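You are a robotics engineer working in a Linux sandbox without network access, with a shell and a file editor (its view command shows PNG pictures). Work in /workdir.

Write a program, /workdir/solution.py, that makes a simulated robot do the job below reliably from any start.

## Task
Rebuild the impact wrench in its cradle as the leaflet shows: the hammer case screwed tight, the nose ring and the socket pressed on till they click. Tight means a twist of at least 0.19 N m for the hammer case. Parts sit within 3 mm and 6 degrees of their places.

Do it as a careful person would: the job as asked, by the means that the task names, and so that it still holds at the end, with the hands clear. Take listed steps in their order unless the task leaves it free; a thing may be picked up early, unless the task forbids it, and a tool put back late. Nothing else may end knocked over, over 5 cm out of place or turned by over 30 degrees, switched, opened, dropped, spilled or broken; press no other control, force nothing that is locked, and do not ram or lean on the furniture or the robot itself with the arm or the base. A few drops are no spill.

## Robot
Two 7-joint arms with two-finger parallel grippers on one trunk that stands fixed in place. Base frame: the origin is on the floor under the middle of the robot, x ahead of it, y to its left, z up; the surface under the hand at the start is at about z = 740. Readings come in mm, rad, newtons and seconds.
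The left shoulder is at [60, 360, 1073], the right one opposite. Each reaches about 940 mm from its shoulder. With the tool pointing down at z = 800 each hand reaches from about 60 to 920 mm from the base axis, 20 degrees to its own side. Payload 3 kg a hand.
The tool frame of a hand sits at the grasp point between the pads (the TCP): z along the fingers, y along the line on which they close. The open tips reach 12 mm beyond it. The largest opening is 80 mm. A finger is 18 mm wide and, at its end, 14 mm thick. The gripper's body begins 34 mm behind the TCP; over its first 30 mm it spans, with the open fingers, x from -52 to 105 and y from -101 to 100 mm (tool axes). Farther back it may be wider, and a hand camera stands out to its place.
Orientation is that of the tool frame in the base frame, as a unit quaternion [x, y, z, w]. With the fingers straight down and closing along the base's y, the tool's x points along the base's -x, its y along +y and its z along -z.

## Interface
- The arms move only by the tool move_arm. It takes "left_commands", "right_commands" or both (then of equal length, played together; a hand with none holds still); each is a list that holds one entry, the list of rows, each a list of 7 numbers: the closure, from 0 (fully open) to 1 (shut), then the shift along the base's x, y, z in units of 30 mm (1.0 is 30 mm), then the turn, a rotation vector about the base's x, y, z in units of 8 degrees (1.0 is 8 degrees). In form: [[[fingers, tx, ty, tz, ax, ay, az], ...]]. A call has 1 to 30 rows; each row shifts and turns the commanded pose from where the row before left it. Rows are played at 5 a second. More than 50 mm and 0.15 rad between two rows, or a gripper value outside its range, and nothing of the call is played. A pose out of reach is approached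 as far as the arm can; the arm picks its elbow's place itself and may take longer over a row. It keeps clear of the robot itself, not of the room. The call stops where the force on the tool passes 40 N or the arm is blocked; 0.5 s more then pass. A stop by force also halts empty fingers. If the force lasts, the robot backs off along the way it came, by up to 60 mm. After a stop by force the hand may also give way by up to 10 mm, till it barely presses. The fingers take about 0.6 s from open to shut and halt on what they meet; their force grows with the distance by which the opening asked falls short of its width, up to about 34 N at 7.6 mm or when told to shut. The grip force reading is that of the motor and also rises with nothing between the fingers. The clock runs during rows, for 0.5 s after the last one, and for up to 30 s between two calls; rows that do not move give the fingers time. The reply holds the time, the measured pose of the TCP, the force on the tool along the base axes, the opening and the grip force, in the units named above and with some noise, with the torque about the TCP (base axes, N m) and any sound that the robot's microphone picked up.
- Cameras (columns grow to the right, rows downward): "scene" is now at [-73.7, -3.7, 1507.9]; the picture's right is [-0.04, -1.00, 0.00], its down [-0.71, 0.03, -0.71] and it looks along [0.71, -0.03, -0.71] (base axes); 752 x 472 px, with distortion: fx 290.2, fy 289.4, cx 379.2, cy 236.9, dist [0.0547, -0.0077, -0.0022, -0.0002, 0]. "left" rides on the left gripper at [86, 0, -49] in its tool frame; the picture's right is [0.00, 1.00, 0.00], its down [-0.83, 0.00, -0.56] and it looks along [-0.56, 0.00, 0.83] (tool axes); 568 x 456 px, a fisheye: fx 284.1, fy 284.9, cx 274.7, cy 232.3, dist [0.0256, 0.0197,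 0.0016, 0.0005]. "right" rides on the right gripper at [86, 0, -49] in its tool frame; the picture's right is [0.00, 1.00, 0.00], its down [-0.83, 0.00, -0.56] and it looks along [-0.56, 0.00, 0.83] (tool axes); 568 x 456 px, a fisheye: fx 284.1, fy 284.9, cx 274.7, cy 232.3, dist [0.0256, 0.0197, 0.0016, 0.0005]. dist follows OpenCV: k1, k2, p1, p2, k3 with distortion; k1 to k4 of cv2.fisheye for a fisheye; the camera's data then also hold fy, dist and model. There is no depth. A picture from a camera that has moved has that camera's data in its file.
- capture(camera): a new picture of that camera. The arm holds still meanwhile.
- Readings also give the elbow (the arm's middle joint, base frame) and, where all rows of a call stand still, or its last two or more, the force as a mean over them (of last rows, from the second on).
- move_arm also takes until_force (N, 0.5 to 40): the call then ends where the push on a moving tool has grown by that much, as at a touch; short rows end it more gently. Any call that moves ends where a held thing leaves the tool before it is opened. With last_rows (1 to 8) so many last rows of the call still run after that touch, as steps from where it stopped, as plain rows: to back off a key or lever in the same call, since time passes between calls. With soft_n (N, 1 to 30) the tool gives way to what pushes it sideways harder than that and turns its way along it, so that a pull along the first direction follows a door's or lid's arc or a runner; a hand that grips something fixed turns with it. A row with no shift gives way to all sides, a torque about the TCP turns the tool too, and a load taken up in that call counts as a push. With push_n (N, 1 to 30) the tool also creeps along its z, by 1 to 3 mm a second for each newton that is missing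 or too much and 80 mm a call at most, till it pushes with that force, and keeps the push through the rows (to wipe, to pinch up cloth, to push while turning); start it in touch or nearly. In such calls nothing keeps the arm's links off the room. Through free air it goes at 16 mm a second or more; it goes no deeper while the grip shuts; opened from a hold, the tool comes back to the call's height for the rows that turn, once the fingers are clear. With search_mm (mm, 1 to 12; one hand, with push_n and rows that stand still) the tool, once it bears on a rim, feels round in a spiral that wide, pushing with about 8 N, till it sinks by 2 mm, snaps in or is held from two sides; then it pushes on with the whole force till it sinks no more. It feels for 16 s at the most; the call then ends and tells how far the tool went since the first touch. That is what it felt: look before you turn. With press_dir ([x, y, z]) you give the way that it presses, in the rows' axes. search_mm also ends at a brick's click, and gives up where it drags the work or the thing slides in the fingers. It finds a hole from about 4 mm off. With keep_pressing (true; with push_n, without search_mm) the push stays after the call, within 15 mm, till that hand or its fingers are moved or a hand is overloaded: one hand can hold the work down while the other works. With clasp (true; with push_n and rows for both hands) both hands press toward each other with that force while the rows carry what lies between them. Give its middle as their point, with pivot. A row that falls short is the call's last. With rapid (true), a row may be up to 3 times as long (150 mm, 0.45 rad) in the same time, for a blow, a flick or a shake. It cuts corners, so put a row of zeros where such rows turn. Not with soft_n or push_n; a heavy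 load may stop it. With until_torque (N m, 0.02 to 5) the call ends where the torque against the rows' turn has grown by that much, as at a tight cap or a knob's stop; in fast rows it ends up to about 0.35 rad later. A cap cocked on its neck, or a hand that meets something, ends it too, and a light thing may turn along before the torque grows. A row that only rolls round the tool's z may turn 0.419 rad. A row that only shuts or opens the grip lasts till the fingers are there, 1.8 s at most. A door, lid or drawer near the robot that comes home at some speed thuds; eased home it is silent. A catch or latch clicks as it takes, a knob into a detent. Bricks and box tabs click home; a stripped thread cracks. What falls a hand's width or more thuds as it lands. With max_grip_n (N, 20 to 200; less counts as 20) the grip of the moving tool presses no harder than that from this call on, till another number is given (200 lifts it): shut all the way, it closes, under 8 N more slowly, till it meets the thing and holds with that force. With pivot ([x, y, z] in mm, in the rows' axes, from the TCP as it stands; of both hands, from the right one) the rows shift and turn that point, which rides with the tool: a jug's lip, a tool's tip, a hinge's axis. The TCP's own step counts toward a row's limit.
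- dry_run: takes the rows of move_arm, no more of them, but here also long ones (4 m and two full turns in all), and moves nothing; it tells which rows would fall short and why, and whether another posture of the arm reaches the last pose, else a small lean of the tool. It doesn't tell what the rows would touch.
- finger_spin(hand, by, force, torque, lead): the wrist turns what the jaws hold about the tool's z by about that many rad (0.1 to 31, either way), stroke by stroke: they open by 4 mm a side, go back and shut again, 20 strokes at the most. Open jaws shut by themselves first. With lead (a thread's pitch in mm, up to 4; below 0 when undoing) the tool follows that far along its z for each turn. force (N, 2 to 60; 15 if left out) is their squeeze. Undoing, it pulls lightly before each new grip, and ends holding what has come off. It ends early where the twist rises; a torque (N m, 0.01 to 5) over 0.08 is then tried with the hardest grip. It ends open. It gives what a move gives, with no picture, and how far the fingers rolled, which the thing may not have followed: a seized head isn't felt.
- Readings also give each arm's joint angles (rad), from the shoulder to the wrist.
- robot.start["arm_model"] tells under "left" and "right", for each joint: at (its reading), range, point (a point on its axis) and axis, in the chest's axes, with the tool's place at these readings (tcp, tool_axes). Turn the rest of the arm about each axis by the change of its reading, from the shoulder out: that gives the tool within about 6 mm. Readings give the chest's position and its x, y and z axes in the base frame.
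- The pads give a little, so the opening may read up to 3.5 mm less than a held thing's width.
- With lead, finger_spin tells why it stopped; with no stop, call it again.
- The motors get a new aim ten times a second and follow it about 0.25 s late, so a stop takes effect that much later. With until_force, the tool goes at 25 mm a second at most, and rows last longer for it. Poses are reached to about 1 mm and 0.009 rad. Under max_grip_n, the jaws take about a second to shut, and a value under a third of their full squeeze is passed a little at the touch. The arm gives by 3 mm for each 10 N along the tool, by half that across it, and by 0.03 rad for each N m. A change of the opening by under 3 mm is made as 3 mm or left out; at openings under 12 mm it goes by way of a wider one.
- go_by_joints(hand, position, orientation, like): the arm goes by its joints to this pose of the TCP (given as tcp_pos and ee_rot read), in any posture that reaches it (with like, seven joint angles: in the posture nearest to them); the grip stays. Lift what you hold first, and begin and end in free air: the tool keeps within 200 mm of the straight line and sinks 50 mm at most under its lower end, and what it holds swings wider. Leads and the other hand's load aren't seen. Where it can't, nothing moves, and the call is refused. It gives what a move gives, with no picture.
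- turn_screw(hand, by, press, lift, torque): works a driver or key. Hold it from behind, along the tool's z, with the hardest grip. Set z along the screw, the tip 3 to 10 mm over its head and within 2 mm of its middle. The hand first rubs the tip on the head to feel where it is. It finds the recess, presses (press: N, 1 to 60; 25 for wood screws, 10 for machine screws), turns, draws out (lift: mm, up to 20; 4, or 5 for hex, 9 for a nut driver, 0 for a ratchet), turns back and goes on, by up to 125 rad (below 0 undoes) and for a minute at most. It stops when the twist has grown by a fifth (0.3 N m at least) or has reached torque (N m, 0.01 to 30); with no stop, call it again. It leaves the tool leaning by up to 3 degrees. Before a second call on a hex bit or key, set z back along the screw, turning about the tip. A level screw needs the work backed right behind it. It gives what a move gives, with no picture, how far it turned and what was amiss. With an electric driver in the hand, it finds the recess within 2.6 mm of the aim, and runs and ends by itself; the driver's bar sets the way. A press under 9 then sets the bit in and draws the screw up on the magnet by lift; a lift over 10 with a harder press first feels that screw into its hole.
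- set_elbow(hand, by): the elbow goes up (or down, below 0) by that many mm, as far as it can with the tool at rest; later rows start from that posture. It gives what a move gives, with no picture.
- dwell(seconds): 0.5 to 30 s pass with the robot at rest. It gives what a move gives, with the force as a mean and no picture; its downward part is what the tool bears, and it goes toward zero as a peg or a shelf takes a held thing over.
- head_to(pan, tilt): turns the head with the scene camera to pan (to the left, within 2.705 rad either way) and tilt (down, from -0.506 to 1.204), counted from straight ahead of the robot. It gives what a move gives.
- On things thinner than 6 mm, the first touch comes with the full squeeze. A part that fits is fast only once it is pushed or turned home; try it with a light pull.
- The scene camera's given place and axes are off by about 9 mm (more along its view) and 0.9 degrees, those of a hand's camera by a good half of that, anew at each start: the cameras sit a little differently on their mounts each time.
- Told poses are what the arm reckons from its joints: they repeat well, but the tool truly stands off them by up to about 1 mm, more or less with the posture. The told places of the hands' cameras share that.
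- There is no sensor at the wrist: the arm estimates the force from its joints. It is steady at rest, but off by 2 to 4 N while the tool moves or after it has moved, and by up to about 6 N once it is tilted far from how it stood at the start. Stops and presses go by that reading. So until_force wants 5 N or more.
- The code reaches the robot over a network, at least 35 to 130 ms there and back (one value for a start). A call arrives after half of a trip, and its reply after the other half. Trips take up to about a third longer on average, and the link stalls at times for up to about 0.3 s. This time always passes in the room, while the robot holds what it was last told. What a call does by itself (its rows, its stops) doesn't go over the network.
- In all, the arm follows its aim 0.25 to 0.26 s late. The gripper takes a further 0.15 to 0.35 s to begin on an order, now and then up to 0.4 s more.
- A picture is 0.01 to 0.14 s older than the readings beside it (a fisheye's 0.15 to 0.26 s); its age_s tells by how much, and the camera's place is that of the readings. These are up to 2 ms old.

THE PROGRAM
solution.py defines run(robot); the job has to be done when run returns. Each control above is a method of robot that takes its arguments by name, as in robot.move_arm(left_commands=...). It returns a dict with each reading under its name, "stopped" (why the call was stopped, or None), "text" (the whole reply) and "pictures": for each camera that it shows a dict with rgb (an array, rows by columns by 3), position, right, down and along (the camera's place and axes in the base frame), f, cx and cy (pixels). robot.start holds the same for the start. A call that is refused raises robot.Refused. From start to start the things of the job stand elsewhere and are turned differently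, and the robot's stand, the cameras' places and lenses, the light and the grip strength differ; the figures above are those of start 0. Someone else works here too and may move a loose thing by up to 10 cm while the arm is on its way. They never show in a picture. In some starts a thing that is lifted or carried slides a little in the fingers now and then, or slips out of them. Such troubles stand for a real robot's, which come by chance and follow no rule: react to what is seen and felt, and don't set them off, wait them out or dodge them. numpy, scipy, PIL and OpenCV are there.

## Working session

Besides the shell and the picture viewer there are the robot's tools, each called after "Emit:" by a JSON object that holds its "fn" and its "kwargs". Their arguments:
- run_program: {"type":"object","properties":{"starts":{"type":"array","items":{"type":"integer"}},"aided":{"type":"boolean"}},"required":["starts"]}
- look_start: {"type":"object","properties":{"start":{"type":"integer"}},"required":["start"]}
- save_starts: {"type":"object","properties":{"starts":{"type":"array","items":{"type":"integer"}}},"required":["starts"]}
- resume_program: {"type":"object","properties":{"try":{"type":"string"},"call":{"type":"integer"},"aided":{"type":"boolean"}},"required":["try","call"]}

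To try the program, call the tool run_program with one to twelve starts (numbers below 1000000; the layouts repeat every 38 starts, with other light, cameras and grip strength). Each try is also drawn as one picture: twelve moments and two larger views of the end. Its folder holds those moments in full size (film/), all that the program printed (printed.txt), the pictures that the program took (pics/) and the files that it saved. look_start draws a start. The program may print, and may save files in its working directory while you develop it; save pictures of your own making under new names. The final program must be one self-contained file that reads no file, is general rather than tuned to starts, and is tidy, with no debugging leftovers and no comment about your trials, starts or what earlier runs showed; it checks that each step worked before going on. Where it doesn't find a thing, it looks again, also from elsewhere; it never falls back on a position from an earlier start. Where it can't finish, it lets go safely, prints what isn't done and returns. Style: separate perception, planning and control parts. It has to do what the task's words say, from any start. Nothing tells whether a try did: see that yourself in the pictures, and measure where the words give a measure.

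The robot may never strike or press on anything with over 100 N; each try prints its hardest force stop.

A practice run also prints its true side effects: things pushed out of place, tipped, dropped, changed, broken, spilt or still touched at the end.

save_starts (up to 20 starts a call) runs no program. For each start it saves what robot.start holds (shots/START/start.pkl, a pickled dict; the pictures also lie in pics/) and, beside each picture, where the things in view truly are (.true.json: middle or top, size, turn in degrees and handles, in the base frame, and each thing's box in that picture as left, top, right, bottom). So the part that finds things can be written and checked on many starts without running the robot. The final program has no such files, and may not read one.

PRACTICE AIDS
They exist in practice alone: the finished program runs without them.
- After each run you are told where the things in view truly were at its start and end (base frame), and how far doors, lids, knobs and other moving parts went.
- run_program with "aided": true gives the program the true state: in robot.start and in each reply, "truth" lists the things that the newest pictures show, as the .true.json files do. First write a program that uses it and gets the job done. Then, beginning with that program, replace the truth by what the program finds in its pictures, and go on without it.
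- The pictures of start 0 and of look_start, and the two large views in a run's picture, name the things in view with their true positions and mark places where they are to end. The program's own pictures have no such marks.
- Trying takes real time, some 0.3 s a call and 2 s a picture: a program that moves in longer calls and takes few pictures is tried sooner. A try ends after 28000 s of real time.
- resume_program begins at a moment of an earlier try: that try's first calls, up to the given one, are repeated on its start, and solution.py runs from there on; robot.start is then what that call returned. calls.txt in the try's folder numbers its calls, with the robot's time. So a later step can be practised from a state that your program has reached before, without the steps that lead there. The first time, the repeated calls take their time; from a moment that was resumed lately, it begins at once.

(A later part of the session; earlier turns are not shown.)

```bash
cd /workdir; ls; ls dev runs; wc -l src/*.py; cat src/00_head.py src/10_geometry.py
```

```text
dev
pics
runs
shots
solution.py
src
start0
dev:
__pycache__
boards.pkl
build.py
cam.py
env.py
gt.pkl
m0_left.npy
m0_right.npy
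prep.py
rig.py
s12.pkl
scene0.pkl
scene2.pkl
scene3.pkl
scene4.pkl
scene5.pkl
scene6.pkl
scene7.pkl
scene8.pkl
shp.py
sv.py
t1.py
t10.py
t11.py
t12.py
t13.py
t14.py
t15.py
t16.py
t17.py
t18.py
t19.py
t2.py
t20.py
t21.py
t22.py
t23.py
t24.py
t25.py
t3.py
t4.py
t5.py
t6.py
t7.py
t8.py
t9.py
tab.py
v1.py
xp.py

runs:
002_start1
004_start0
005_start0
006_start0
007_start0
008_start12
009_start1
010_start12
011_start12
012_start0
012_start2
012_start3
012_start4
012_start5
012_start6
012_start7
012_start8
   11 src/00_head.py
  218 src/10_geometry.py
  152 src/20_models.py
  150 src/30_view.py
  137 src/35_calib.py
  143 src/40_search.py
  162 src/45_scene.py
  154 src/50_plan.py
   86 src/60_control.py
 1213 total
"""Rebuilds the impact wrench in its cradle, step by step as its leaflet shows."""

from dataclasses import dataclass, field
from functools import cached_property, lru_cache
from itertools import product

import cv2
import numpy as np
from numpy.lib.stride_tricks import sliding_window_view
from scipy.optimize import least_squares
from scipy.spatial.transform import Rotation
# ======================================================================
# Geometry
# ======================================================================

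UP = np.array([0.0, 0.0, 1.0])


def unit(v):
    v = np.asarray(v, float)
    return v / (np.linalg.norm(v, axis=-1, keepdims=True) + 1e-12)


def turn(axis, degrees):
    """Rotation matrix about an axis."""
    return Rotation.from_rotvec(unit(axis) * np.radians(degrees)).as_matrix()


def swing(a, b):
    """The shortest rotation that takes direction a to direction b."""
    axis = np.cross(a, b)
    if np.linalg.norm(axis) < 1e-9:
        axis = np.cross(a, [0.3, 0.9, 0.1])
    return turn(axis, angle_between(a, b))


def angle_between(a, b):
    return float(np.degrees(np.arccos(np.clip(unit(a) @ unit(b), -1, 1))))


def heading(v):
    return float(np.degrees(np.arctan2(v[1], v[0])))


def level(degrees):
    """The level direction with this heading."""
    return np.array([np.cos(np.radians(degrees)), np.sin(np.radians(degrees)), 0.0])


def wrap(degrees, period=360.0):
    return (degrees + period / 2) % period - period / 2


class Pose:
    """A rigid placement: rotation matrix R and position p (mm)."""

    def __init__(self, R=None, p=(0, 0, 0)):
        self.R = np.eye(3) if R is None else np.asarray(R, float)
        self.p = np.array(p, float)

    def __matmul__(self, other):
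        return Pose(self.R @ other.R, self.R @ other.p + self.p)

    def __call__(self, points):
        return np.asarray(points, float) @ self.R.T + self.p

    def inv(self):
        return Pose(self.R.T, -self.R.T @ self.p)

    def local(self, points):
        return (np.asarray(points, float) - self.p) @ self.R

    def shifted(self, by):
        return Pose(self.R, self.p + by)

    def turned(self, R, about):
        return Pose(R @ self.R, R @ (self.p - about) + about)

    @property
    def axis(self):
        return self.R[:, 2]

    @property
    def tilt(self):
        return angle_between(self.axis, UP)

    @property
    def yaw(self):
        """The turn about the own axis, as it would be with the axis set upright."""
        return heading((swing(self.axis, UP) @ self.R)[:, 0])


class Shape:
    """A body made of tubes and boxes, with the edges that show in a picture.

    tubes: (inner radius, outer radius, bottom, top[, x, y]); boxes: (middle, half sizes);
    rims: circles (radius, height[, x, y]); walls: (radius, from, radius, to[, x, y]), the
    outline of a round side; lines: further straight edges; period: the turn about z (degrees)
    after which it looks the same, 0 if it is round.
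    """

    def __init__(self, tubes=(), boxes=(), rims=(), walls=(), lines=(), box_edges=True, period=0):
        def padded(rows, n):
            return np.array([list(r) + [0] * (n - len(r)) for r in rows], float).reshape(-1, n)

        self.tubes, self.rims, self.walls = padded(tubes, 6), padded(rims, 4), padded(walls, 6)
        self.boxes = np.array(boxes, float).reshape(-1, 2, 3)
        self.lines = [np.array(line, float) for line in lines]
        for middle, half in self.boxes if box_edges else ():
            for k, a, b in product(range(3), (-1, 1), (-1, 1)):
                ends = np.roll([[-1, a, b], [1, a, b]], k, axis=1)
                self.lines.append(middle + half * ends)
        self.period = period
        self._edges = {}

    def edges(self, step):
        """Points and tangents along all fixed edges, about step mm apart."""
        if step not in self._edges:
            points, tangents = [np.zeros((0, 3))], [np.zeros((0, 3))]
            for r, z, x, y in self.rims:
                n = max(8, int(2 * np.pi * r / step))
                a = (np.arange(n) + 0.5) * 2 * np.pi / n
                points.append(np.c_[x + r * np.cos(a), y + r * np.sin(a), np.full(n, z)])
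                tangents.append(np.c_[-np.sin(a), np.cos(a), np.zeros(n)])
            for a, b in self.lines:
                n = max(1, int(np.linalg.norm(b - a) / step))
                points.append(a + (b - a) * ((np.arange(n) + 1) / (n + 1))[:, None])
                tangents.append(np.tile(unit(b - a), (n, 1)))
            self._edges[step] = np.vstack(points), np.vstack(tangents)
        return self._edges[step]

    def outline(self, eye, step):
        """The edge points and tangents that are seen from eye (in the shape's own frame)."""
        points, tangents = ([e] for e in self.edges(step))
        for r0, z0, r1, z1, x, y in self.walls:
            away = np.hypot(eye[0] - x, eye[1] - y)
            cosine = (r0 + (r1 - r0) * (eye[2] - z0) / (z1 - z0)) / max(away, 1e-6)
            if abs(cosine) > 0.9:
                continue
            n = max(1, int((z1 - z0) / step))
            for side in (-1, 1):
                a = np.arctan2(eye[1] - y, eye[0] - x) + side * np.arccos(cosine)
                low = np.array([x + r0 * np.cos(a), y + r0 * np.sin(a), z0])
                high = np.array([x + r1 * np.cos(a), y + r1 * np.sin(a), z1])
                points.append(low + (high - low) * ((np.arange(n) + 0.5) / n)[:, None])
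                tangents.append(np.tile(unit(high - low), (n, 1)))
        points, tangents = np.vstack(points), np.vstack(tangents)
        seen = ~self.hides(points, eye, -0.35)
        return points[seen], tangents[seen]

    def hides(self, points, eye, grow=0.0):
        """For each point: does the shape, grown by some mm, lie between it and the eye?"""
        ray = eye - points + 1e-7
        hidden = np.zeros(len(points), bool)
        if len(self.tubes):
            r_in, r_out, z0, z1, x, y = self.tubes.T[:, :, None]
            ta, tb = (z0 - grow - points[:, 2]) / ray[:, 2], (z1 + grow - points[:, 2]) / ray[:, 2]
            px, py = points[:, 0] - x, points[:, 1] - y
            a = ray[:, 0] ** 2 + ray[:, 1] ** 2
            nearest = -(px * ray[:, 0] + py * ray[:, 1]) / a
            miss = px * px + py * py - nearest * nearest * a
            outer = np.sqrt(np.maximum((r_out + grow) ** 2 - miss, 0) / a)
            inner = np.sqrt(np.maximum(np.where(r_in > 0, (r_in - grow) ** 2, 0) - miss, 0) / a)
            first = np.maximum(np.maximum(np.minimum(ta, tb), nearest - outer), 0)
            last = np.minimum(np.minimum(np.maximum(ta, tb), nearest + outer), 1)
            in_wall = (first < nearest - inner) | (last > nearest + inner)
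            hidden |= ((last > first) & in_wall).any(0)
        if len(self.boxes):
            middle, half = self.boxes[:, :1], self.boxes[:, 1:] + grow
            ta, tb = (middle - half - points) / ray, (middle + half - points) / ray
            first = np.maximum(np.minimum(ta, tb).max(-1), 0)
            hidden |= (np.minimum(np.maximum(ta, tb).min(-1), 1) > first).any(0)
        return hidden

    def distance(self, points):
        """How far each point is outside the shape (below 0: inside)."""
        best = np.full(len(points), np.inf)
        if len(self.tubes):
            r_in, r_out, z0, z1, x, y = self.tubes.T[:, :, None]
            r = np.hypot(points[:, 0] - x, points[:, 1] - y)
            a = np.maximum(r - r_out, np.where(r_in > 0, r_in - r, -np.inf))
            b = np.maximum(points[:, 2] - z1, z0 - points[:, 2])
            outside = np.hypot(np.maximum(a, 0), np.maximum(b, 0))
            best = (outside + np.minimum(np.maximum(a, b), 0)).min(0)
        if len(self.boxes):
            q = np.abs(points - self.boxes[:, :1]) - self.boxes[:, 1:]
            outside = np.linalg.norm(np.maximum(q, 0), axis=-1)
            best = np.minimum(best, (outside + np.minimum(q.max(-1), 0)).min(0))
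        return best

    def surface(self, step):
        """Points all over the shape, step mm apart at most."""
        def span(low, high):
            return np.linspace(low, high, 2 + int((high - low) / step))

        points = []
        for r_in, r_out, z0, z1, x, y in self.tubes:
            for r, z in [(r_out, z) for z in span(z0, z1)] + list(product(span(r_in, r_out)[:-1], (z0, z1))):
                a = np.linspace(0, 2 * np.pi, 6 + int(2 * np.pi * r / step), endpoint=False)
                points.append(np.c_[x + r * np.cos(a), y + r * np.sin(a), np.full(len(a), z)])
        for middle, half in self.boxes:
            for k in range(3):
                sides = [(-h, h) if i == k else span(-h, h) for i, h in enumerate(half)]
                points.append(middle + np.stack(np.meshgrid(*sides), -1).reshape(-1, 3))
        return np.unique(np.vstack(points).round(3), axis=0)

    @cached_property
    def skin(self):
        return self.surface(4.0)

    @cached_property
    def coarse_skin(self):
        return self.surface(12.0)

    @cached_property
    def fine_skin(self):
        return self.surface(1.9)

    @cached_property
    def height(self):
        return float(self.skin[:, 2].max())

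    @cached_property
    def middle(self):
        return (self.skin[:, 2].min() + self.height) / 2 * UP

    @cached_property
    def radius(self):
        return float(np.linalg.norm(self.skin - self.middle, axis=1).max())
```

```bash
cd /workdir; cat src/20_models.py src/30_view.py
```

```text
# ======================================================================
# Models (mm and degrees; a part's z runs up its axis from its underside)
# ======================================================================

TABLE = 740.0
BOARD_THICKNESS = 9.0
FINGERTIP = 11.0
NOMINAL_MOUNT = Pose(np.array([[0, 1, 0], unit([-0.8265, 0, -0.563]), unit([-0.563, 0, 0.8265])]).T, (86, 0, -49))

# The gripper's body, the box at its back, the camera and the wrist, in the tool's frame.
PALM = Shape(boxes=[((0, 0, -53), (20, 102, 17)), ((0, 0, -92), (31, 102, 22)), ((-40, 0, -65), (12, 17, 19)),
                    ((92, 0, -68), (19, 19, 19)), ((52, 0, -88), (22, 8, 12))],
             tubes=[(0, 46, -270, -110)], box_edges=False)


@lru_cache(maxsize=256)
def fingers(opening):
    """The two fingers in the tool's frame."""
    boxes = []
    for side in (-1, 1):
        boxes += [((0, side * (opening / 2 + 7), FINGERTIP - 9), (9, 7, 9)),
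                  ((0, side * (opening / 2 + 14), -11), (10, 7, 4)),
                  ((0, side * (opening / 2 + 17), -25), (10.5, 10, 10))]
    return Shape(boxes=boxes, box_edges=False)


def board(pegs):
    """A parts board with its pegs (radius, top, x, y)."""
    corners = [(x, y, BOARD_THICKNESS) for x, y in ((125, 105), (-125, 105), (-125, -105), (125, -105))]
    return Shape(tubes=[(0, r, BOARD_THICKNESS, top, x, y) for r, top, x, y in pegs],
                 boxes=[((0, 0, BOARD_THICKNESS / 2), (125, 105, BOARD_THICKNESS / 2))],
                 lines=zip(corners, corners[1:] + corners[:1]), box_edges=False)


BOARDS = {"left": board([(13, 17, 5, 60), (4.5, 22, 5, 60), (15, 18, 5, -2), (11, 18, -70, -12)]
                        + [(r, top, *p) for r, top in ((4.5, 13.5), (2, 20)) for p in ((76, 68), (86, 31), (76, -8))]),
          "right": board([(5.5, 17, -3, -63), (9, 17, -70, 5), (11, 16.5, -3, 3), (7.5, 22, -3, 3),
                          (11, 16.5, -70, 65), (5, 22, -70, 65)])}

# The housing and its cradle have their origin in the middle of the bore's rim, x along the handle.
HOUSING = Shape(tubes=[(25.4, 27.5, -9, 0), (23.7, 30.6, -56, -9), (31.2, 40.1, -66, -42)],
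                boxes=[((43.5, 0, -2), (10.5, 17, 43))],
                rims=[(25.5, 0.2), (27.5, -0.5), (27.6, -8.5), (30.4, -9), (40.1, -42)],
                walls=[(27.6, -8, 27.6, -1), (30.8, -42, 30.8, -9)], box_edges=False)
CRADLE = Shape(boxes=[((67, 0, -69.5), (133, 75, 4)), ((66, 0, -15), (12, 17, 50)), ((105, 0, -30), (28, 22, 36)),
                      ((150, 0, -10), (24, 32, 56)), ((150, 0, -45), (22, 55, 22))], box_edges=False)
RIM_HEIGHT = 73.7

# The leaflet's stand has its origin on its foot line and x pointing up its face.
LEAFLET = Shape(boxes=[((100, 0, 0), (100, 450, 0.1))], box_edges=False)
LEAFLET_SLOPE = 60.0

PINS = [12.1 * level(a)[:2] for a in (0, 120, 240)]


def dog_edges(side):
    """The edges of one of the hammer's two wedge-shaped dogs."""
    corners = [side * np.array(c) for c in ((14, -3.6), (22.2, -6.6), (23, 0), (22.2, 6.6), (14, 3.6))]
    top = [((*a, 29), (*b, 29)) for a, b in zip(corners, corners[1:] + corners[:1])]
    return top + [((*c, 22), (*c, 29)) for c in corners if c[1]]


@dataclass(frozen=True, eq=False)
class Part:
    """A kind of part.

    tone: its colour against the table's (see tones); waist: width, bottom and top of the round
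    stretch that the fingers take; holds: heights of the TCP on its axis; seat: the height of its
    underside over the housing's rim when home; fall: how far above that it may be let go;
    mate: the part that centres it; can_lie: whether it rests on its side; two_way: whether
    either end may be up.
    """
    name: str
    shape: Shape
    tone: tuple
    waist: tuple
    holds: tuple
    seat: float
    fall: float = 6.0
    mate: str = None
    can_lie: bool = False
    two_way: bool = False


STATOR = Part("stator", Shape(
    tubes=[(19.4, 22.9, 0, 32), (13.2, 19.5, 2, 29)], rims=[(22.8, 0.3), (22.8, 31.7), (19.4, 31.9)],
    walls=[(22.85, 0, 22.85, 32)]),
    tone=(-0.95, 0.13, -0.02), waist=(45.8, 0, 32), holds=(35,), seat=-45.5, fall=28, can_lie=True, two_way=True)
ROTOR = Part("rotor", Shape(
    tubes=[(0, 3.5, 0, 8.5), (0, 12.4, 8.5, 35), (0, 4.9, 35, 64)],
    rims=[(12.2, 8.7), (12.45, 31), (12.4, 35), (5.2, 35), (4.75, 63.8), (3.4, 0)],
    walls=[(12.3, 8.5, 12.4, 35), (4.95, 35, 4.8, 64), (3.5, 0, 3.5, 8)]),
    tone=(-0.8, 0.25, 0.06), waist=(9.8, 35, 64), holds=(61, 58), seat=-47.5, fall=9, can_lie=True)
PLATE = Part("bearing plate", Shape(
    tubes=[(5.4, 24.2, 0, 11.4), (5.4, 23.7, 11, 12)], rims=[(24.2, 0), (23.7, 11.9), (9.45, 12), (5.4, 11.9)],
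    walls=[(24.2, 0, 24.2, 11)]),
    tone=(0.3, -0.3, -0.03), waist=(48.4, 0, 11.5), holds=(16,), seat=-10.5, fall=9.5, mate="rotor")
CARRIER = Part("planet carrier", Shape(
    tubes=[(5.6, 19, 0, 4)] + [(0, 1.95, 4, 18.5, *p) for p in PINS],
    rims=[(18.95, 0.3), (19, 3.9), (5.6, 4), (5.5, 0.3)] + [(1.7, 18.3, *p) for p in PINS],
    walls=[(1.95, 4, 1.95, 18, *p) for p in PINS], period=120),
    tone=(-1.2, -0.25, -0.05), waist=(38, 0, 4), holds=(10,), seat=1.5, mate="rotor")
PLANET = Part("planet gear", Shape(
    tubes=[(2.35, 6.8, 0, 9)], rims=[(6.9, 0), (6.75, 9), (2.35, 9)], walls=[(7.15, 0, 7.15, 9)]),
    tone=(-0.3, 0.85, 0.3), waist=(13.8, 0, 9), holds=(12.5,), seat=5.5, fall=9, mate="planet carrier",
    can_lie=True, two_way=True)
RING_GEAR = Part("ring gear", Shape(
    tubes=[(19.9, 24.3, 0, 14)], rims=[(24.25, 0.2), (24.3, 13.8), (19.9, 13.9), (20, 0.3)],
    walls=[(24.25, 0, 24.25, 14)]),
    tone=(-0.38, -0.05, -0.02), waist=(48.6, 0, 14), holds=(14,), seat=1.5, mate="planet carrier", two_way=True)
CAM_SHAFT = Part("cam shaft", Shape(
    tubes=[(0, 18.5, 0, 5.5), (0, 5.9, 5, 42), (0, 2.9, 42, 49), (0, 2.4, 49, 50)],
    rims=[(18.5, 0), (18.5, 5.5), (5.85, 5.5), (5.75, 41.9), (2.4, 49.6)] + [(2.4, 5.5, *p) for p in PINS],
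    walls=[(5.9, 5.5, 5.9, 42), (2.9, 42, 2.9, 49)], period=120),
    tone=(-0.25, -0.24, -0.03), waist=(11.8, 6, 42), holds=(31,), seat=14.5, fall=1.5, mate="planet carrier",
    can_lie=True)
SEAT = Part("spring seat", Shape(
    tubes=[(6.5, 15.9, 0, 3), (6.5, 8.7, 3, 8)], rims=[(15.8, 0.3), (15.85, 2.9), (8.8, 3.3), (8.5, 7.7), (6.5, 7.8)],
    walls=[(8.7, 3, 8.7, 8)]),
    tone=(0.0, 0.78, 0.3), waist=(31.8, 0, 3), holds=(7,), seat=20, fall=16, mate="cam shaft")
SPRING = Part("spring", Shape(
    tubes=[(10.1, 13.6, 1, 21)], rims=[(13.5, 1.2), (13.5, 20.8), (10.1, 20.9), (10, 1.5)], walls=[(13.9, 2, 13.9, 20)]),
    tone=(-0.5, -1.23, -0.1), waist=(27.6, 1, 21), holds=(16,), seat=23, mate="cam shaft", can_lie=True, two_way=True)
HAMMER = Part("hammer", Shape(
    tubes=[(6.5, 23.3, 0, 22)], boxes=[((s * 18.3, 0, 25.5), (4.2, 4.5, 3.5)) for s in (-1, 1)],
    rims=[(23.2, 0.3), (23.3, 22), (6.55, 22)], walls=[(23.25, 0, 23.25, 22)],
    lines=dog_edges(1) + dog_edges(-1), box_edges=False, period=180),
    tone=(-1.15, -0.26, -0.04), waist=(46.6, 0, 22), holds=(18,), seat=34, mate="cam shaft", can_lie=True)
ANVIL = Part("anvil", Shape(
    tubes=[(0, 10.4, 0, 7), (0, 8.8, 7, 30.3)],
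    boxes=[((0, s * 15.4, 3.5), (3.5, 5.5, 3.5)) for s in (-1, 1)] + [((0, 0, 36.6), (6.2, 6.2, 6.3))],
    rims=[(10.35, 0.3), (10.35, 7), (8.6, 30.3)], walls=[(8.9, 7, 8.9, 30), (10.35, 0, 10.35, 7)], period=180),
    tone=(-0.35, -0.05, 0.0), waist=(17.6, 7, 30), holds=(23,), seat=56, fall=3, mate="cam shaft", can_lie=True)
WASHER = Part("thrust washer", Shape(
    tubes=[(9.6, 14.9, 0.3, 3)], rims=[(14.8, 0.6), (14.85, 3), (9.6, 2.8)]),
    tone=(0.7, -0.2, 0.0), waist=(29.8, 0, 3), holds=(7,), seat=63, fall=14, mate="anvil", two_way=True)
CASE = Part("hammer case", Shape(
    tubes=[(28.1, 29.7, 0, 10), (25.2, 29.5, 10, 45), (25.2, 28.4, 45, 76), (10, 23.4, 76, 84), (10, 17.1, 84, 93.4)],
    rims=[(29.5, 0), (28.3, 76), (17.1, 93.2), (10, 93.4)],
    walls=[(29.95, 1, 29.9, 20), (29.75, 20, 29.4, 45), (29.4, 45, 28.5, 75), (17.1, 84, 17.1, 93)]),
    tone=(-0.36, -0.21, -0.03), waist=(58, 10, 76), holds=(72, 77), seat=-9, fall=9, can_lie=True)
NOSE_RING = Part("nose ring", Shape(
    tubes=[(17, 24.6, 1, 9.5), (18, 23, 0, 11)], rims=[(24.6, 1.2), (24.6, 9.3), (17, 9.5), (16.9, 1.2)],
    walls=[(24.85, 1, 24.85, 10)]),
    tone=(-1.03, -0.18, -0.02), waist=(49.4, 1, 10), holds=(12,), seat=75, mate="hammer case", two_way=True)
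SOCKET = Part("socket", Shape(
    tubes=[(7, 13.4, 0, 15), (10, 13.4, 15, 38)], rims=[(13.25, 0.2), (13.25, 37.8)], walls=[(13.45, 0, 13.45, 38)]),
    tone=(-1.2, -0.25, -0.04), waist=(26.9, 0, 38), holds=(26,), seat=86, mate="anvil", can_lie=True)

# The leaflet's order.
STEPS = [STATOR, ROTOR, PLATE, CARRIER, PLANET, PLANET, PLANET, RING_GEAR, CAM_SHAFT,
         SEAT, SPRING, HAMMER, ANVIL, WASHER, CASE, NOSE_RING, SOCKET]
# ======================================================================
# Perception: pictures and edge fitting
# ======================================================================

class View:
    """One picture of a hand's fisheye camera, with where the camera and the tool stood."""

    def __init__(self, picture, opening, mount):
        self.rgb = picture["rgb"]
        self.focal = np.array([picture["f"], picture["fy"]])
        self.centre = np.array([picture["cx"], picture["cy"]])
        self.dist = np.array(picture["dist"], float)
        axes = np.array([picture["right"], picture["down"], picture["along"]]).T
        told = Pose(Rotation.from_matrix(axes).as_matrix(), picture["position"])
        self.tool = told @ NOMINAL_MOUNT.inv()
        self.opening = opening
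        self.remount(mount)

    def remount(self, mount):
        self.camera = self.tool @ mount
        self.eye = self.camera.p

    def _stretch(self, angle):
        a2, k = angle * angle, self.dist
        return 1 + a2 * (k[0] + a2 * (k[1] + a2 * (k[2] + a2 * k[3])))

    def project(self, points):
        q = self.camera.local(points)
        r = np.hypot(q[..., 0], q[..., 1]) + 1e-9
        angle = np.arctan2(r, q[..., 2])
        return q[..., :2] * (angle * self._stretch(angle) / r)[..., None] * self.focal + self.centre

    def rays(self, pixels):
        """Unit directions in the camera's own axes."""
        m = (np.asarray(pixels, float) - self.centre) / self.focal
        r = np.linalg.norm(m, axis=-1) + 1e-12
        angle = r
        for _ in range(8):
            angle = r / self._stretch(angle)
        return np.concatenate([m * (np.sin(angle) / r)[..., None], np.cos(angle)[..., None]], -1)

    def framed(self, pixels, margin=6):
        """Which pixels lie in the picture, clear of its dark corners and of the gripper's body?"""
        height, width = self.rgb.shape[:2]
        u, v = pixels[..., 0], pixels[..., 1]
        body = height - 45 - 35 * ((u - self.centre[0]) / (width / 2)) ** 2
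        return ((u > margin) & (u < width - margin) & (v > margin) & (v < body)
                & (np.linalg.norm(pixels - self.centre, axis=-1) < 305))

    def shows(self, points):
        """Which points are in the picture and not behind the fingers?"""
        covered = fingers(self.opening).hides(self.tool.local(points), self.tool.local(self.eye), 1.0)
        return self.framed(self.project(points)) & ~covered

    @cached_property
    def smooth(self):
        return cv2.GaussianBlur(self.rgb.astype(np.float32), (0, 0), 0.6)

    def edge_offsets(self, pixels, normals, reach):
        """Along each normal, the way (pixels) to the likeliest edge and how clear it is (0 to 1)."""
        steps = np.arange(-np.ceil(reach) - 1, np.ceil(reach) + 1.1, 0.5)
        across = pixels[:, None] + steps[:, None] * normals[:, None]
        along = (normals[:, ::-1] * [1, -1])[:, None]
        profile = sum(sample(self.smooth, across + k * along, cv2.INTER_CUBIC) for k in (-1.3, 0, 1.3)) / 3
        slope = np.linalg.norm(profile[:, 2:] - profile[:, :-2], axis=-1) / np.sqrt(3)
        left, mid, right = slope[:, :-2], slope[:, 1:-1], slope[:, 2:]
        contrast = mid / (profile[:, 2:-2].mean(-1) + 25)
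        clear = contrast ** 2 / (contrast ** 2 + 0.06 ** 2)
        rank = ((mid >= left) & (mid > right)) * clear * contrast ** 0.3 * np.exp(-(steps[2:-2] / reach) ** 2)
        at = np.arange(len(pixels)), rank.argmax(1)
        bend = np.minimum(left[at] + right[at] - 2 * mid[at], -1e-6)
        shift = np.clip((left[at] - right[at]) / (2 * bend), -0.5, 0.5)
        return steps[2:-2][at[1]] + 0.5 * shift, clear[at] * (rank[at] > 0)


def sample(image, pixels, how=cv2.INTER_LINEAR):
    """The image's values at a 2-D array of pixel places."""
    pixels = np.asarray(pixels, np.float32)
    return cv2.remap(image, pixels[..., 0], pixels[..., 1], how, borderMode=cv2.BORDER_REPLICATE)


def disc(radius):
    """A round kernel."""
    a = np.arange(-int(radius), int(radius) + 1)
    return (np.hypot(a, a[:, None]) <= radius + 0.3).astype(np.uint8)


def visible_edges(view, shape, pose, step, screens=()):
    """Points, pixels and picture normals of the shape's edges that the view shows.

    screens are (shape, pose) pairs that may stand in the way.
    """
    points, tangents = shape.outline(pose.local(view.eye), step)
    points, tangents = pose(points), tangents @ pose.R.T
    keep = view.shows(points) & (np.abs(np.sum(tangents * unit(points - view.eye), 1)) < 0.96)
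    for other, place in screens:
        keep &= ~other.hides(place.local(points), place.local(view.eye), 0.5)
    points, tangents = points[keep], tangents[keep]
    pixels = view.project(points)
    along = unit(view.project(points + 0.1 * tangents) - pixels)
    return points, pixels, along[:, ::-1] * [1, -1]


def pixel_rates(view, points, pixels, normals):
    """How far each edge moves along its normal (pixels) for 1 mm along the base's axes."""
    moved = view.project(points + 0.1 * np.eye(3)[:, None])
    return np.sum((moved - pixels) * normals, -1).T / 0.1


@dataclass
class Fit:
    """A pose found in pictures; score is the share of the shape's edges that were seen there."""
    pose: Pose
    score: float
    count: int = 0


def fit_pose(views, shape, start, shift=(9, 9, 9), twist=(30, 30, 30), axes=np.eye(3), screens=(),
             reaches=(5, 4, 3, 2, 1.5, 1.5), step=1.5, expected=None):
    """Moves the shape from start until its edges lie on the pictures' edges.

    shift (mm) and twist (degrees) tell how far, along axes, it may be from the expected pose.
    """
    expected = expected or start
    middle = shape.middle
    frame = np.kron(np.eye(2), axes.T)
    prior = frame.T @ np.diag(1 / np.r_[shift, np.radians(twist)] ** 2) @ frame
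    pose, score, count = start, 0.0, 0
    for reach in reaches:
        about, rows, gaps, clear = pose(middle), [], [], []
        for view in views:
            points, pixels, normals = visible_edges(view, shape, pose, step, screens)
            if len(points):
                gap, strength = view.edge_offsets(pixels, normals, reach)
                rates = pixel_rates(view, points, pixels, normals)
                rows.append(np.c_[rates, np.cross(points - about, rates)])
                gaps.append(gap)
                clear.append(strength)
        if not rows:
            return Fit(pose, 0.0)
        rows, gaps, clear = np.vstack(rows), np.concatenate(gaps), np.concatenate(clear)
        off = np.r_[about - expected(middle), Rotation.from_matrix(pose.R @ expected.R.T).as_rotvec()]
        move = np.zeros(6)
        for width in (0.6 * reach, 0.4 * reach, 0.3 * reach):
            weight = clear / (1 + ((gaps - rows @ move) / width) ** 2) ** 2
            weighted = rows.T * weight
            move = np.linalg.solve(weighted @ rows + prior, weighted @ gaps - prior @ off)
        pose = pose.turned(Rotation.from_rotvec(move[3:]).as_matrix(), about).shifted(move[:3])
        score, count = float(np.mean(clear * np.exp(-((gaps - rows @ move) / 0.9) ** 2))), len(gaps)
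    return Fit(pose, score, count)
```

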